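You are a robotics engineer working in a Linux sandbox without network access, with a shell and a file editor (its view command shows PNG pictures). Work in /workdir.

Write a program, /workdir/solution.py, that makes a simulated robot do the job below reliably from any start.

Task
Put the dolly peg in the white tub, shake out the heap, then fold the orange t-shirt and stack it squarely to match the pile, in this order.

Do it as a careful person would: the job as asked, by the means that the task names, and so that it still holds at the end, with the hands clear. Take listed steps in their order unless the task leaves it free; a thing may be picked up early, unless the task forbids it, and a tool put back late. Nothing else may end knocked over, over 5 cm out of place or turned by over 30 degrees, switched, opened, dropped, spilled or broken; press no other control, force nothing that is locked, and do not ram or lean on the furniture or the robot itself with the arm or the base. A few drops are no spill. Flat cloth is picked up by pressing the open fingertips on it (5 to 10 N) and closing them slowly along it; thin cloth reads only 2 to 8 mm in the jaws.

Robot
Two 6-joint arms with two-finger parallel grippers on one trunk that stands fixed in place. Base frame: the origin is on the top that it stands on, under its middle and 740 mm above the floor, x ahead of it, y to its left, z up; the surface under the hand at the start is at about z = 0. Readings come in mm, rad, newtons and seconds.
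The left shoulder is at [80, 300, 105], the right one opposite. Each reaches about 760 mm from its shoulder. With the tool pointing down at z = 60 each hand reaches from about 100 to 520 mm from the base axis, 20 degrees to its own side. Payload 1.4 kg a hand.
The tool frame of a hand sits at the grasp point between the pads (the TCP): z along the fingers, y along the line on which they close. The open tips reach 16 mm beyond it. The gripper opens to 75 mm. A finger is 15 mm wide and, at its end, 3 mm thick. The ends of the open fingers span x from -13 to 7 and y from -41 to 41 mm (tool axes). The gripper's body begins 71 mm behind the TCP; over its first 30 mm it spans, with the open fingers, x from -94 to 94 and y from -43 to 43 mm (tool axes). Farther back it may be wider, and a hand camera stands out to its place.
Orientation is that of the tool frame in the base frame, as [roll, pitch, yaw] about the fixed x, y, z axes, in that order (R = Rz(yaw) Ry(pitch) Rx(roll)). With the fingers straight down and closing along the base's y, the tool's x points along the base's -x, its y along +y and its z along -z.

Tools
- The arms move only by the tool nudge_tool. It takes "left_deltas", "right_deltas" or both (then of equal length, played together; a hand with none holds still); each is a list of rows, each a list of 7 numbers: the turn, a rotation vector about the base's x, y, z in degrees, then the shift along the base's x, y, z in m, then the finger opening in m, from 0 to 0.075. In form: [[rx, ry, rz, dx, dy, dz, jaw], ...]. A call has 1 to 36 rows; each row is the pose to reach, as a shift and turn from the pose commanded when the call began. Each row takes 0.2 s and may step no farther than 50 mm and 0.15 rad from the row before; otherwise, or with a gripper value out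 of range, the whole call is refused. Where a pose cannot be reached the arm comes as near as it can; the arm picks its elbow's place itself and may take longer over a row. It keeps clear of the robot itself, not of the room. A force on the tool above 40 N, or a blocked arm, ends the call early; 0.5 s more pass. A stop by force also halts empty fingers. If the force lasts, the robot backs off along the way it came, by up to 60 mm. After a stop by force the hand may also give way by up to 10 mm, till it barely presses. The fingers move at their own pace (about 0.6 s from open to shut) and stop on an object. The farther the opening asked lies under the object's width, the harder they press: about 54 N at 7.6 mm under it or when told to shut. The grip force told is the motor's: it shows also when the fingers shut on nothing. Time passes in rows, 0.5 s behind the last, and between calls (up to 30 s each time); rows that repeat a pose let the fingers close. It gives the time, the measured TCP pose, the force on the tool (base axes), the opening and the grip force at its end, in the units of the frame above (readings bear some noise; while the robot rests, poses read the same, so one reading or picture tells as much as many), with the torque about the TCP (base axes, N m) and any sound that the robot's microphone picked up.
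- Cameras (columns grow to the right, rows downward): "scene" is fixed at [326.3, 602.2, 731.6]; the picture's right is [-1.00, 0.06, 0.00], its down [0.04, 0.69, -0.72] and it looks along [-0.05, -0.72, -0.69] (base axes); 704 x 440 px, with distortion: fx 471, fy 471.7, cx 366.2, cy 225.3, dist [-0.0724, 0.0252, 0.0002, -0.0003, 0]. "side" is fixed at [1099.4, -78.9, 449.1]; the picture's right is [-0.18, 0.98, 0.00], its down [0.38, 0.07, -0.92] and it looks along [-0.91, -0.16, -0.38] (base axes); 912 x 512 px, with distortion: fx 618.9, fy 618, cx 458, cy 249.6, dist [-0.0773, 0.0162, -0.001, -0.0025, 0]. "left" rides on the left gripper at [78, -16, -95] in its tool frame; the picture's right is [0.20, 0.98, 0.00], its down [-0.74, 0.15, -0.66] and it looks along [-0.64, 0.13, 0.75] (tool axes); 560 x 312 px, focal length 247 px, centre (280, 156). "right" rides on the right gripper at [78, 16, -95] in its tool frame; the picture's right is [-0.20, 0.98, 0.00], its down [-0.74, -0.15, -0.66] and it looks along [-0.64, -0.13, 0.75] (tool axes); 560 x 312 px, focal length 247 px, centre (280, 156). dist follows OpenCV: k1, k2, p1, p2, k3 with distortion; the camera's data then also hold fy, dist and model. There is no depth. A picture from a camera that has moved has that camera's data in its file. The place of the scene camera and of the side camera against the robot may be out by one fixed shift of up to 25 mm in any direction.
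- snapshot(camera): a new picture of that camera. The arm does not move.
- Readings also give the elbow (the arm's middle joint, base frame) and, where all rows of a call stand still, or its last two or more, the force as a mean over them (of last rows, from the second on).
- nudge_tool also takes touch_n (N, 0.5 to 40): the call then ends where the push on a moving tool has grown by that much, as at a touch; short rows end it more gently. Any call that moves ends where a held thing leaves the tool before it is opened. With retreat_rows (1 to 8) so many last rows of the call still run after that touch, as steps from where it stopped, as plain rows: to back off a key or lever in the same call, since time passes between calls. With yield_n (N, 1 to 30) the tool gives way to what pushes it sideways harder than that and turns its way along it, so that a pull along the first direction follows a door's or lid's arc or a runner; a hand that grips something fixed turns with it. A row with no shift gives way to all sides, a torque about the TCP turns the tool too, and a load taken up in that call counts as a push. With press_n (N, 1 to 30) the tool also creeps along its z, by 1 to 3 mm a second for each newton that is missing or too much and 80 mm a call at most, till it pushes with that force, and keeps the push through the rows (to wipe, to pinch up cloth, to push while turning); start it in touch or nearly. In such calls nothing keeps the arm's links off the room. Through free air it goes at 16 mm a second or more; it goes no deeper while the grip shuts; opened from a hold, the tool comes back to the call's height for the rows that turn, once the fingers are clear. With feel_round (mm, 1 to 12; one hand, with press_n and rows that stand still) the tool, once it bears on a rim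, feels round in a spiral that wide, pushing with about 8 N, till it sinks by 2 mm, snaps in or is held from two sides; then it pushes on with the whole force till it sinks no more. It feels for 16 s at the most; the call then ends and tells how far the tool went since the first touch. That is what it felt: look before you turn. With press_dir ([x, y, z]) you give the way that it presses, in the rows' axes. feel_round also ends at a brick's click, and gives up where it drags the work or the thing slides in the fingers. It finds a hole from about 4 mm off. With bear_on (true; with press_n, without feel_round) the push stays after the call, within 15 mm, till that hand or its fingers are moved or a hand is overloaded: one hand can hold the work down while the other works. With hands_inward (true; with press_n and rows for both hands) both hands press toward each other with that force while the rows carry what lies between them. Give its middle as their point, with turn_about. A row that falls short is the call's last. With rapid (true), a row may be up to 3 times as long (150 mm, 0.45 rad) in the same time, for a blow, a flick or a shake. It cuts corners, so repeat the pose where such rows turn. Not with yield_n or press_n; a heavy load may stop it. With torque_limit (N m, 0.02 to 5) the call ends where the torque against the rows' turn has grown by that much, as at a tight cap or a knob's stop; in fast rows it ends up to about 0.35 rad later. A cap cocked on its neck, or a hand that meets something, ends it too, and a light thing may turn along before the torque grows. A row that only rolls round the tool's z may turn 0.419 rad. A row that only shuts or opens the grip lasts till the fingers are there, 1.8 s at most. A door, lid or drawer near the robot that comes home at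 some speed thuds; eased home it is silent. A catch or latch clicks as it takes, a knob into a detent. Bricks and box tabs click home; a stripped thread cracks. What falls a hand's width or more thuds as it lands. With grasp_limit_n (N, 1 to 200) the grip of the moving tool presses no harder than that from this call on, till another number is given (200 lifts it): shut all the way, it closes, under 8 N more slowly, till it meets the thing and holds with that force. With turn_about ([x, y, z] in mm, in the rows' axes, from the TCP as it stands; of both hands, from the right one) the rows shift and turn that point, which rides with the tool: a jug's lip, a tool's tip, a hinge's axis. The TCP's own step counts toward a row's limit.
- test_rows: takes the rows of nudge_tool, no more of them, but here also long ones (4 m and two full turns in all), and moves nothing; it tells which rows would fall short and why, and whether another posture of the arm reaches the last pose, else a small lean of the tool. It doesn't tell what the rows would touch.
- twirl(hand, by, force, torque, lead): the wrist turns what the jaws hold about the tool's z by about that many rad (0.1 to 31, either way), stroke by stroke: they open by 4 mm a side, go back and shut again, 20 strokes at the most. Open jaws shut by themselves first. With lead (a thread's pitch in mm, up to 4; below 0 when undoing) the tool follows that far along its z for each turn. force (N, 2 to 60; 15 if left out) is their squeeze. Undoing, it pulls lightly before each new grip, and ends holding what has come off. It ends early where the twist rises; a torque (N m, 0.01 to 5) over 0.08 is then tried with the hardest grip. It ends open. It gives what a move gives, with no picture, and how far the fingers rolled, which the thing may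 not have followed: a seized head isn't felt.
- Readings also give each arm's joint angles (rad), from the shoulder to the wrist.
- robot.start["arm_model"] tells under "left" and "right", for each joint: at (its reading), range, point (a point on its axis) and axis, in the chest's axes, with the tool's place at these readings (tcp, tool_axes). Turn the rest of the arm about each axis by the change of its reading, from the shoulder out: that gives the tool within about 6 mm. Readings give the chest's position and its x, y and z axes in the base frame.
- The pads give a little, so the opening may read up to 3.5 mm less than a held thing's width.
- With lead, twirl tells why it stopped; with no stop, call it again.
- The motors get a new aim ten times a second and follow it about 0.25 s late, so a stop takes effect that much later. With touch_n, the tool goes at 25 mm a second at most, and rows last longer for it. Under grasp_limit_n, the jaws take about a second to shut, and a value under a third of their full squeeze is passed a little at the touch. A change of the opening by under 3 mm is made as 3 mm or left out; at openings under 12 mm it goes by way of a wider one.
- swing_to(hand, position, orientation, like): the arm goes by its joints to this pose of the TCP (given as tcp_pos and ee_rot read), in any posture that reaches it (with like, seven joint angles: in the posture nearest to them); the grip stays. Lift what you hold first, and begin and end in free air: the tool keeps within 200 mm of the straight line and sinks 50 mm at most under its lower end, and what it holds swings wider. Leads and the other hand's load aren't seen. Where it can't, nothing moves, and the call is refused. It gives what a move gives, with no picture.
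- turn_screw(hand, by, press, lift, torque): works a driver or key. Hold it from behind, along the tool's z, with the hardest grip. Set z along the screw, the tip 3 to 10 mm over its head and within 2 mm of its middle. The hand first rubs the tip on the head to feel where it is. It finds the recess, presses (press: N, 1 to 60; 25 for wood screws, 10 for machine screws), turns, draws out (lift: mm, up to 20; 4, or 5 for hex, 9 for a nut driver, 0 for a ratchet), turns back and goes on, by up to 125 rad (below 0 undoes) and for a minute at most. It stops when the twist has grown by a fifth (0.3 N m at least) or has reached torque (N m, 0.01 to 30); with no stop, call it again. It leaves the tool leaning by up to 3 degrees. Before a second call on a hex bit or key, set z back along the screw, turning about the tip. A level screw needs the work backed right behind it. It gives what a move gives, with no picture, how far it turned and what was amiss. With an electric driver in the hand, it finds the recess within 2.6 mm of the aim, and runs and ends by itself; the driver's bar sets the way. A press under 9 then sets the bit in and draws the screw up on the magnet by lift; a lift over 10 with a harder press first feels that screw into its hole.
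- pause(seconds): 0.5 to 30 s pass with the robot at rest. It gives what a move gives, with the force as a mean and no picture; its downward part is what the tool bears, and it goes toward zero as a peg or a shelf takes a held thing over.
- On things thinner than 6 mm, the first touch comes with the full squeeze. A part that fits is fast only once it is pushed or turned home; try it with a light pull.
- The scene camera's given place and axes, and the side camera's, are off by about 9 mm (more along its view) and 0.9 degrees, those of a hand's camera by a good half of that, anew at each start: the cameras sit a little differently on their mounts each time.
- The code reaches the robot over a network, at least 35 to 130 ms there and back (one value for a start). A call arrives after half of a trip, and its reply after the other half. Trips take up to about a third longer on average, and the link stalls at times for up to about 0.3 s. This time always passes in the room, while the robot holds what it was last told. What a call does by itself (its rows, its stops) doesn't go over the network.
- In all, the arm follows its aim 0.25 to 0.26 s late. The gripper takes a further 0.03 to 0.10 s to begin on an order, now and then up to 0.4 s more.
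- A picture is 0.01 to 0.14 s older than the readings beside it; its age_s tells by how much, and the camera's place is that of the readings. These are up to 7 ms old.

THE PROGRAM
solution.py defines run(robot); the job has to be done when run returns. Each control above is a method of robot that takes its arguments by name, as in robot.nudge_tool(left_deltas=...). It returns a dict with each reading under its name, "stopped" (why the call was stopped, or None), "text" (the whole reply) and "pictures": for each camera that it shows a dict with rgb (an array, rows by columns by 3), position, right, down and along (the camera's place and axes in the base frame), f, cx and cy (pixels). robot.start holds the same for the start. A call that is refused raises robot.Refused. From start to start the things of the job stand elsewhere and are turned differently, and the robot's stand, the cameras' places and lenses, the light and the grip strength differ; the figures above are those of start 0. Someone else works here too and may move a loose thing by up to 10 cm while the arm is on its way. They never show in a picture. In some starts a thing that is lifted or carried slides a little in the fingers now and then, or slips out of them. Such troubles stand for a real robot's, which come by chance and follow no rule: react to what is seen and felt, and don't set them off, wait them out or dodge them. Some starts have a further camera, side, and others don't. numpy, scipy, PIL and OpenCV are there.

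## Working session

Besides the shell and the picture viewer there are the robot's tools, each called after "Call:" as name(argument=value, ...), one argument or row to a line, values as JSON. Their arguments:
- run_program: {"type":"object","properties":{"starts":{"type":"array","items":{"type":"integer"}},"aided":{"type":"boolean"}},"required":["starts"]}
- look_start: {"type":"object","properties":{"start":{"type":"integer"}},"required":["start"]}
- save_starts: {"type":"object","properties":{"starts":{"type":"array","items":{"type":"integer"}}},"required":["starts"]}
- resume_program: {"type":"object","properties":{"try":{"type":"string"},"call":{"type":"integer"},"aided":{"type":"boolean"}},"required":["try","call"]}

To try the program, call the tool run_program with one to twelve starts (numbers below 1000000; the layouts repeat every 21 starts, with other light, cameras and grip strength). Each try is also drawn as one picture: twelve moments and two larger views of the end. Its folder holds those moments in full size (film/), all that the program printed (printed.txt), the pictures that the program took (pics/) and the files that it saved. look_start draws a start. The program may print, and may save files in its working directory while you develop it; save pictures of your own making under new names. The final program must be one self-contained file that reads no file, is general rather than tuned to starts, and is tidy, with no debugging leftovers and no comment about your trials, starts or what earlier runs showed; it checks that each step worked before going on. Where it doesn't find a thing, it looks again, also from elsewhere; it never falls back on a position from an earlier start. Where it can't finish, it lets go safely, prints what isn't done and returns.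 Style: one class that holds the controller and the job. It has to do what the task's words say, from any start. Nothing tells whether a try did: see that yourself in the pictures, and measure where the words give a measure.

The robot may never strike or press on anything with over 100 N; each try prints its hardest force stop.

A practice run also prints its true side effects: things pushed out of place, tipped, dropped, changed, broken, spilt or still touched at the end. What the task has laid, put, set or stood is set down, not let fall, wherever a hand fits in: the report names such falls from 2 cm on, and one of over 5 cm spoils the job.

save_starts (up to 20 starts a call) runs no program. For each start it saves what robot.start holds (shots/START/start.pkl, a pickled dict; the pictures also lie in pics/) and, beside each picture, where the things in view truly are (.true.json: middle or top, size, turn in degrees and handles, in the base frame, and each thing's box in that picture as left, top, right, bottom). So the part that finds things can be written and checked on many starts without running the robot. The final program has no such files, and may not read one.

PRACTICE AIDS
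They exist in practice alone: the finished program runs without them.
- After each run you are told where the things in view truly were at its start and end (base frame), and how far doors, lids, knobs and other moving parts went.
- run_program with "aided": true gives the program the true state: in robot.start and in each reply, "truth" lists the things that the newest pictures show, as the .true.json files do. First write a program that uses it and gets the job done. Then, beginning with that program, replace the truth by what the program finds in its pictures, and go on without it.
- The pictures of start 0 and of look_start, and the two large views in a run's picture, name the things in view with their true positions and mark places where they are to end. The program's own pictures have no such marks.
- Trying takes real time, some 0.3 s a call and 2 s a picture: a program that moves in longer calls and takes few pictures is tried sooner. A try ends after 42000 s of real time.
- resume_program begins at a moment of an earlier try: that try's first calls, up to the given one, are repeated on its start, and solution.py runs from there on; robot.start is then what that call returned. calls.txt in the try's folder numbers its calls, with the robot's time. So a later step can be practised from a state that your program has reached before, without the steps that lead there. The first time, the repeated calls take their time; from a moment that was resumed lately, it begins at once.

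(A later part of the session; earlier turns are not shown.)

Call:
run_program(
  starts=[3,13,34,55,21,8],
  aided=true,
)

```text
start 3: the program ran to its end; ended at 37 s after 33 calls; force stops 1, the hardest at 40 N; side effects: tee pile was pushed out of place; picture: runs/041_start3/film.png
truly, at the start (base frame, mm): dolly peg middle [444.0, -224.0, 9.0], turned 10.0 degrees; dolly tub top [545.0, -240.0, 4.0], turned -1.0 degrees; orange t-shirt middle [254.0, -203.0, 32.0], its own corners (two of the hem, then the upper outer ends) [[250.0, -124.0, 1.0], [259.0, -196.0, 1.0], [156.0, -252.0, 1.0], [331.0, -148.0, 1.0]], the middle of its top edge [232.0, -287.0, 5.0], 21% lying open; white tub middle [545.0, -240.0, 23.0], turned -1.0 degrees; folded blue t-shirt middle [812.0, -163.0, 31.0], turned 30.0 degrees
truly, at the end (base frame, mm): dolly peg middle [444.0, -224.0, 9.0], turned 10.0 degrees; dolly tub top [545.0, -240.0, 4.0], turned -1.0 degrees; orange t-shirt middle [254.0, -203.0, 32.0], its own corners (two of the hem, then the upper outer ends) [[250.0, -124.0, 1.0], [259.0, -196.0, 1.0], [156.0, -252.0, 1.0], [331.0, -148.0, 1.0]], the middle of its top edge [232.0, -287.0, 5.0], 21% lying open; folded blue t-shirt middle [778.0, -122.0, 31.0], turned 34.0 degrees; folded white t-shirt middle [824.0, -161.0, 10.0], turned 28.0 degrees; white tub middle [545.0, -240.0, 23.0], turned -1.0 degrees

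start 13: the program ran to its end; ended at 93 s after 62 calls; force stops 1, the hardest at 40 N; side effects: tee pile was pushed out of place; tee pile is still touched; picture: runs/041_start13/film.png
truly, at the start (base frame, mm): dolly peg middle [452.0, -244.0, 9.0], turned 11.0 degrees; dolly tub top [550.0, -255.0, 4.0], turned 4.0 degrees; orange t-shirt middle [254.0, -203.0, 32.0], its own corners (two of the hem, then the upper outer ends) [[250.0, -124.0, 1.0], [259.0, -196.0, 1.0], [156.0, -252.0, 1.0], [331.0, -148.0, 1.0]], the middle of its top edge [232.0, -287.0, 5.0], 21% lying open; white tub middle [550.0, -255.0, 23.0], turned 4.0 degrees; folded blue t-shirt middle [734.0, -267.0, 31.0], turned 7.0 degrees; folded white t-shirt middle [738.0, -265.0, 10.0], turned 4.0 degrees
truly, at the end (base frame, mm): dolly peg middle [452.0, -244.0, 9.0], turned 11.0 degrees; dolly tub top [550.0, -255.0, 4.0], turned 4.0 degrees; orange t-shirt middle [254.0, -203.0, 32.0], its own corners (two of the hem, then the upper outer ends) [[250.0, -124.0, 1.0], [259.0, -196.0, 1.0], [156.0, -252.0, 1.0], [331.0, -148.0, 1.0]], the middle of its top edge [232.0, -287.0, 5.0], 21% lying open; folded blue t-shirt middle [760.0, -204.0, 31.0], turned 13.0 degrees; folded white t-shirt middle [762.0, -202.0, 10.0], turned 11.0 degrees; white tub middle [550.0, -255.0, 23.0], turned 4.0 degrees
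62 Mishap('a move was cut short')

start 34: the program ran to its end; ended at 244 s after 137 calls; force stops 0; side effects: tee pile was pushed out of place; picture: runs/041_start34/film.png
truly, at the start (base frame, mm): dolly peg middle [452.0, -244.0, 9.0], turned 11.0 degrees; dolly tub top [550.0, -255.0, 4.0], turned 4.0 degrees; orange t-shirt middle [254.0, -203.0, 32.0], its own corners (two of the hem, then the upper outer ends) [[250.0, -124.0, 1.0], [259.0, -196.0, 1.0], [156.0, -252.0, 1.0], [331.0, -148.0, 1.0]], the middle of its top edge [232.0, -287.0, 5.0], 21% lying open; white tub middle [550.0, -255.0, 23.0], turned 4.0 degrees; fretwork board middle [527.0, 228.0, -190.0], turned 180.0 degrees; folded blue t-shirt middle [734.0, -267.0, 31.0], turned 7.0 degrees; folded white t-shirt middle [738.0, -265.0, 10.0], turned 4.0 degrees
truly, at the end (base frame, mm): dolly peg middle [452.0, -244.0, 9.0], turned 11.0 degrees; dolly tub top [550.0, -255.0, 4.0], turned 4.0 degrees; orange t-shirt middle [254.0, -203.0, 32.0], its own corners (two of the hem, then the upper outer ends) [[250.0, -124.0, 1.0], [259.0, -196.0, 1.0], [156.0, -252.0, 1.0], [331.0, -148.0, 1.0]], the middle of its top edge [232.0, -287.0, 5.0], 21% lying open; folded blue t-shirt middle [729.0, -130.0, 31.0], turned 13.0 degrees; folded white t-shirt middle [732.0, -121.0, 10.0], turned 10.0 degrees; white tub middle [550.0, -255.0, 23.0], turned 4.0 degrees

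start 55: the program ran to its end; ended at 249 s after 137 calls; force stops 0; side effects: tee pile was pushed out of place; picture: runs/041_start55/film.png
truly, at the start (base frame, mm): dolly peg middle [452.0, -244.0, 9.0], turned 11.0 degrees; dolly tub top [550.0, -255.0, 4.0], turned 4.0 degrees; orange t-shirt middle [254.0, -203.0, 32.0], its own corners (two of the hem, then the upper outer ends) [[250.0, -124.0, 1.0], [259.0, -196.0, 1.0], [156.0, -252.0, 1.0], [331.0, -148.0, 1.0]], the middle of its top edge [232.0, -287.0, 5.0], 21% lying open; white tub middle [550.0, -255.0, 23.0], turned 4.0 degrees; folded blue t-shirt middle [734.0, -267.0, 31.0], turned 7.0 degrees; folded white t-shirt middle [738.0, -265.0, 10.0], turned 4.0 degrees
truly, at the end (base frame, mm): dolly peg middle [452.0, -244.0, 9.0], turned 11.0 degrees; dolly tub top [550.0, -255.0, 4.0], turned 4.0 degrees; orange t-shirt middle [254.0, -203.0, 32.0], its own corners (two of the hem, then the upper outer ends) [[250.0, -124.0, 1.0], [259.0, -196.0, 1.0], [156.0, -252.0, 1.0], [331.0, -148.0, 1.0]], the middle of its top edge [232.0, -287.0, 5.0], 21% lying open; folded blue t-shirt middle [733.0, -141.0, 31.0], turned 30.0 degrees; folded white t-shirt middle [746.0, -127.0, 10.0], turned 26.0 degrees; white tub middle [550.0, -255.0, 23.0], turned 4.0 degrees

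start 21: the program ran to its end; ended at 127 s after 80 calls; force stops 0; side effects: tee pile was pushed out of place; picture: runs/041_start21/film.png
truly, at the start (base frame, mm): dolly peg middle [442.0, -236.0, 9.0], turned -20.0 degrees; dolly tub top [552.0, -265.0, 4.0], turned -1.0 degrees; orange t-shirt middle [254.0, -203.0, 32.0], its own corners (two of the hem, then the upper outer ends) [[250.0, -124.0, 1.0], [259.0, -196.0, 1.0], [156.0, -252.0, 1.0], [331.0, -148.0, 1.0]], the middle of its top edge [232.0, -287.0, 5.0], 21% lying open; white tub middle [552.0, -265.0, 23.0], turned -1.0 degrees; folded blue t-shirt middle [807.0, -180.0, 31.0], turned -5.0 degrees; folded white t-shirt middle [819.0, -182.0, 10.0], turned -7.0 degrees
truly, at the end (base frame, mm): dolly peg middle [442.0, -236.0, 9.0], turned -20.0 degrees; dolly tub top [551.0, -282.0, 4.0], turned -8.0 degrees; orange t-shirt middle [254.0, -203.0, 32.0], its own corners (two of the hem, then the upper outer ends) [[250.0, -124.0, 1.0], [259.0, -196.0, 1.0], [156.0, -252.0, 1.0], [331.0, -148.0, 1.0]], the middle of its top edge [232.0, -287.0, 5.0], 21% lying open; white tub middle [551.0, -282.0, 23.0], turned -8.0 degrees; folded blue t-shirt middle [714.0, -148.0, 31.0], turned 9.0 degrees; folded white t-shirt middle [718.0, -145.0, 10.0], turned 7.0 degrees

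start 8: the program ran to its end; ended at 255 s after 137 calls; force stops 0; side effects: none; picture: runs/041_start8/film.png
truly, at the start (base frame, mm): dolly peg middle [446.0, -225.0, 9.0], turned 15.0 degrees; dolly tub top [552.0, -299.0, 4.0], turned -3.0 degrees; orange t-shirt middle [254.0, -203.0, 32.0], its own corners (two of the hem, then the upper outer ends) [[250.0, -124.0, 1.0], [259.0, -196.0, 1.0], [156.0, -252.0, 1.0], [331.0, -148.0, 1.0]], the middle of its top edge [232.0, -287.0, 5.0], 21% lying open; white tub middle [552.0, -299.0, 23.0], turned -3.0 degrees; folded blue t-shirt middle [770.0, -216.0, 31.0], turned 27.0 degrees; folded white t-shirt middle [781.0, -214.0, 10.0], turned 24.0 degrees
truly, at the end (base frame, mm): dolly peg middle [446.0, -225.0, 9.0], turned 15.0 degrees; dolly tub top [552.0, -299.0, 4.0], turned -3.0 degrees; orange t-shirt middle [254.0, -203.0, 32.0], its own corners (two of the hem, then the upper outer ends) [[250.0, -124.0, 1.0], [259.0, -196.0, 1.0], [156.0, -252.0, 1.0], [331.0, -148.0, 1.0]], the middle of its top edge [232.0, -287.0, 5.0], 21% lying open; folded blue t-shirt middle [748.0, -186.0, 31.0], turned 16.0 degrees; folded white t-shirt middle [758.0, -185.0, 10.0], turned 13.0 degrees; white tub middle [552.0, -299.0, 23.0], turned -3.0 degrees
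```

```bash
cd /workdir; for k in 3 13 34 55 21 8; do grep -h -E "^EXP|LOST" runs/041_start$k/log.txt | sed -e 's/EXP //' -e 's/press /p/' -e 's/ step / s/' -e 's/ pre / /' -e 's/ tan / /' -e 's/ off ([^)]*)//' -e 's/ moved/ m/' -e 's/ slip ([^)]*) along/ SLIP/' -e 's/ z (.*//' | cut -c1-100; done
```

```text
blocked 15 7 0 0.3 (728,-133)
3 0 p15 s7 0 0.3 g (-58,68) d (-68,74) m (-34,41,4) SLIP 54 F 15 (0)
13 0 p15 s14 1 0.7 g (-49,64) d (-18,98) m (-27,120,-1) SLIP 1 F 16 (-2,-8,12)
13 1 p12 s14 1 0.3 g (-25,45) d (-14,99) m (-4,81,-1) SLIP 1 F 15 (2,-5,14)
13 2 p15 s7 1 0.3 g (2,-55) d (34,-94) m (36,-85,1) SLIP 2 F 16 (-5,4,14)
13 3 p15 s14 1 0.3 g (-29,40) d (-38,93) m (-24,67,1) SLIP 1 F 16 (-1,-7,13)
13 4 p12 s14 0 0.7 g (-55,14) d (28,-96) m (45,-120,6) SLIP 2 F 11 (-7,4,10)
34 0 p9 s7 0 0.7 g (-30,22) d (-18,98) m (-21,117,-6) SLIP 5 F 6 (5,-4,10)
34 1 p9 s7 0 0.7 g (2,67) d (-19,98) m (-19,112,5) SLIP -4 F 11 (0,-4,9)
34 2 p9 s14 1 0.7 g (-13,61) d (33,-94) m (40,-121,-3) SLIP -1 F 10 (-8,0,5)
34 3 p15 s7 1 0.3 g (-25,32) d (-32,95) m (-23,78,-3) SLIP 4 F 16 (-2,-7,12)
34 4 p15 s7 1 0.7 g (10,-69) d (31,-95) m (50,-140,-5) SLIP -1 F 18 (0,4,14)
34 5 p9 s14 1 0.3 g (-24,-16) d (-35,94) m (-31,82,-3) SLIP 2 F 10 (-3,-5,6)
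34 6 p15 s14 1 0.3 g (-56,15) d (-34,94) m (-24,62,-3) SLIP 0 F 16 (3,-5,16)
34 7 p15 s14 0 0.3 g (-20,8) d (34,-94) m (29,-73,-1) SLIP 1 F 13 (-5,8,16)
34 8 p15 s7 1 0.3 g (17,-47) d (-35,94) m (-30,72,4) SLIP 1 F 16 (2,-6,14)
34 9 p9 s14 0 0.3 g (-20,-19) d (36,-93) m (37,-83,5) SLIP 3 F 8 (-1,4,9)
34 10 p12 s7 0 0.7 g (-5,-68) d (-37,93) m (-47,112,1) SLIP -4 F 11 (-1,-6,9)
34 11 p9 s14 0 0.3 g (8,-34) d (35,-94) m (36,-84,0) SLIP 0 F 10 (-8,3,9)
34 12 p9 s7 1 0.3 g (-30,69) d (-37,93) m (-26,78,2) SLIP -1 F 10 (1,-4,9)
34 13 p12 s14 1 0.7 g (-41,-10) d (29,-96) m (37,-116,11) SLIP 6 F 13 (-8,4,10)
34 14 p15 s7 0 0.7 g (-35,-21) d (-35,94) m (-42,114,2) SLIP 0 F 14 (5,-6,16)
34 15 p15 s7 0 0.3 g (-19,6) d (33,-94) m (29,-73,0) SLIP 2 F 13 (-1,9,16)
55 0 p15 s14 1 0.7 g (-33,-39) d (-18,98) m (-30,131,3) SLIP -3 F 16 (4,-6,16)
55 1 p12 s7 0 0.7 g (-50,-1) d (-13,99) m (-24,112,-3) SLIP 0 F 15 (-5,-6,10)
55 2 p12 s7 0 0.7 g (-53,-23) d (38,-92) m (45,-103,6) SLIP 2 F 12 (0,5,12)
55 3 p15 s7 0 0.7 g (10,1) d (-34,94) m (-52,121,10) SLIP 2 F 14 (5,-5,15)
55 4 p15 s14 1 0.3 g (-8,3) d (38,-93) m (33,-78,0) SLIP 3 F 16 (-2,8,16)
55 5 p9 s7 1 0.3 g (-22,13) d (37,-93) m (35,-84,3) SLIP 0 F 7 (-3,3,8)
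55 6 p15 s14 1 0.3 g (-22,39) d (-35,94) m (-29,77,1) SLIP 1 F 16 (-1,-6,11)
55 7 p12 s7 0 0.3 g (-20,49) d (33,-94) m (34,-83,0) SLIP 1 F 14 (-1,4,10)
55 8 p12 s7 1 0.7 g (-27,40) d (-36,93) m (-52,111,1) SLIP -3 F 12 (-2,-6,10)
55 9 p15 s14 1 0.3 g (27,52) d (39,-92) m (32,-70,-4) SLIP 1 F 16 (-7,5,13)
55 10 p12 s14 0 0.3 g (-1,69) d (-33,94) m (-14,67,2) SLIP 1 F 12 (2,-5,13)
55 11 p9 s14 0 0.7 g (-52,-52) d (26,-97) m (24,-112,10) SLIP 1 F 8 (-3,3,7)
55 12 p9 s14 0 0.3 g (-36,18) d (-30,95) m (-24,76,-5) SLIP 1 F 7 (5,-3,11)
55 13 p15 s14 0 0.3 g (-16,8) d (38,-92) m (34,-75,-2) SLIP 0 F 13 (-6,4,12)
55 14 p15 s14 1 0.7 g (-49,15) d (-36,93) m (-46,115,2) SLIP -1 F 14 (4,-6,17)
55 15 p9 s7 0 0.3 g (12,9) d (35,-94) m (33,-79,-1) SLIP 0 F 7 (-2,5,10)
21 0 p9 s14 0 0.7 g (-56,-44) d (-62,79) m (-49,62,-16) SLIP -2 F 7 (2,-4,6)
21 1 p12 s14 0 0.7 g (15,-70) d (-61,79) m (-59,87,-4) SLIP -1 F 12 (6,-4,12)
21 2 p9 s14 1 0.7 g (24,-61) d (28,-96) m (23,-121,13) SLIP 0 F 8 (-3,3,7)
21 3 p12 s14 1 0.3 g (49,-69) d (-25,97) m (-23,79,6) SLIP 0 F 15 (2,-5,10)
21 4 p12 s7 1 0.3 g (-19,55) d (39,-92) m (36,-82,-3) SLIP 0 F 13 (0,4,11)
21 5 p15 s14 0 0.7 g (-53,-47) d (-34,94) m (-34,111,-7) SLIP 1 F 15 (5,-4,15)
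LOST
8 0 p15 s7 0 0.7 g (-21,42) d (-40,92) m (-41,112,0) SLIP 1 F 16 (4,-6,14)
8 1 p12 s14 0 0.3 g (-7,-18) d (16,-99) m (20,-90,0) SLIP 1 F 12 (-4,4,12)
8 2 p9 s7 1 0.3 g (-30,-35) d (-34,94) m (-15,77,-7) SLIP -2 F 10 (6,-3,9)
8 3 p9 s7 0 0.3 g (-28,13) d (-45,89) m (-31,65,-3) SLIP 0 F 7 (1,-5,9)
8 4 p12 s14 0 0.7 g (-15,-31) d (30,-95) m (39,-121,7) SLIP -2 F 12 (-4,5,11)
8 5 p15 s7 0 0.3 g (-12,-15) d (-34,94) m (-18,77,-1) SLIP 1 F 16 (3,-6,14)
8 6 p15 s14 0 0.3 g (-42,-25) d (21,-98) m (19,-77,2) SLIP 1 F 14 (-3,6,15)
8 7 p15 s7 0 0.3 g (-5,32) d (-35,94) m (-22,74,-1) SLIP -1 F 16 (-1,-7,12)
8 8 p12 s14 0 0.3 g (-14,0) d (26,-97) m (31,-83,0) SLIP 0 F 12 (-1,5,12)
8 9 p9 s14 1 0.3 g (-6,-32) d (-38,93) m (-24,73,-2) SLIP 0 F 11 (0,-4,8)
8 10 p9 s7 1 0.7 g (8,29) d (19,-98) m (27,-113,0) SLIP 0 F 11 (-2,4,7)
8 11 p15 s7 1 0.7 g (-48,16) d (-32,95) m (-32,108,-5) SLIP 1 F 16 (3,-6,14)
8 12 p12 s7 0 0.3 g (-28,-63) d (-37,93) m (-22,76,-1) SLIP 1 F 11 (5,-4,12)
8 13 p15 s7 0 0.3 g (-1,-62) d (28,-96) m (31,-91,2) SLIP 2 F 15 (-2,6,15)
8 14 p15 s14 0 0.3 g (-25,56) d (-39,92) m (-24,67,-3) SLIP 0 F 15 (3,-6,16)
8 15 p12 s14 1 0.7 g (4,-41) d (28,-96) m (40,-124,1) SLIP -1 F 15 (-6,3,11)
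```

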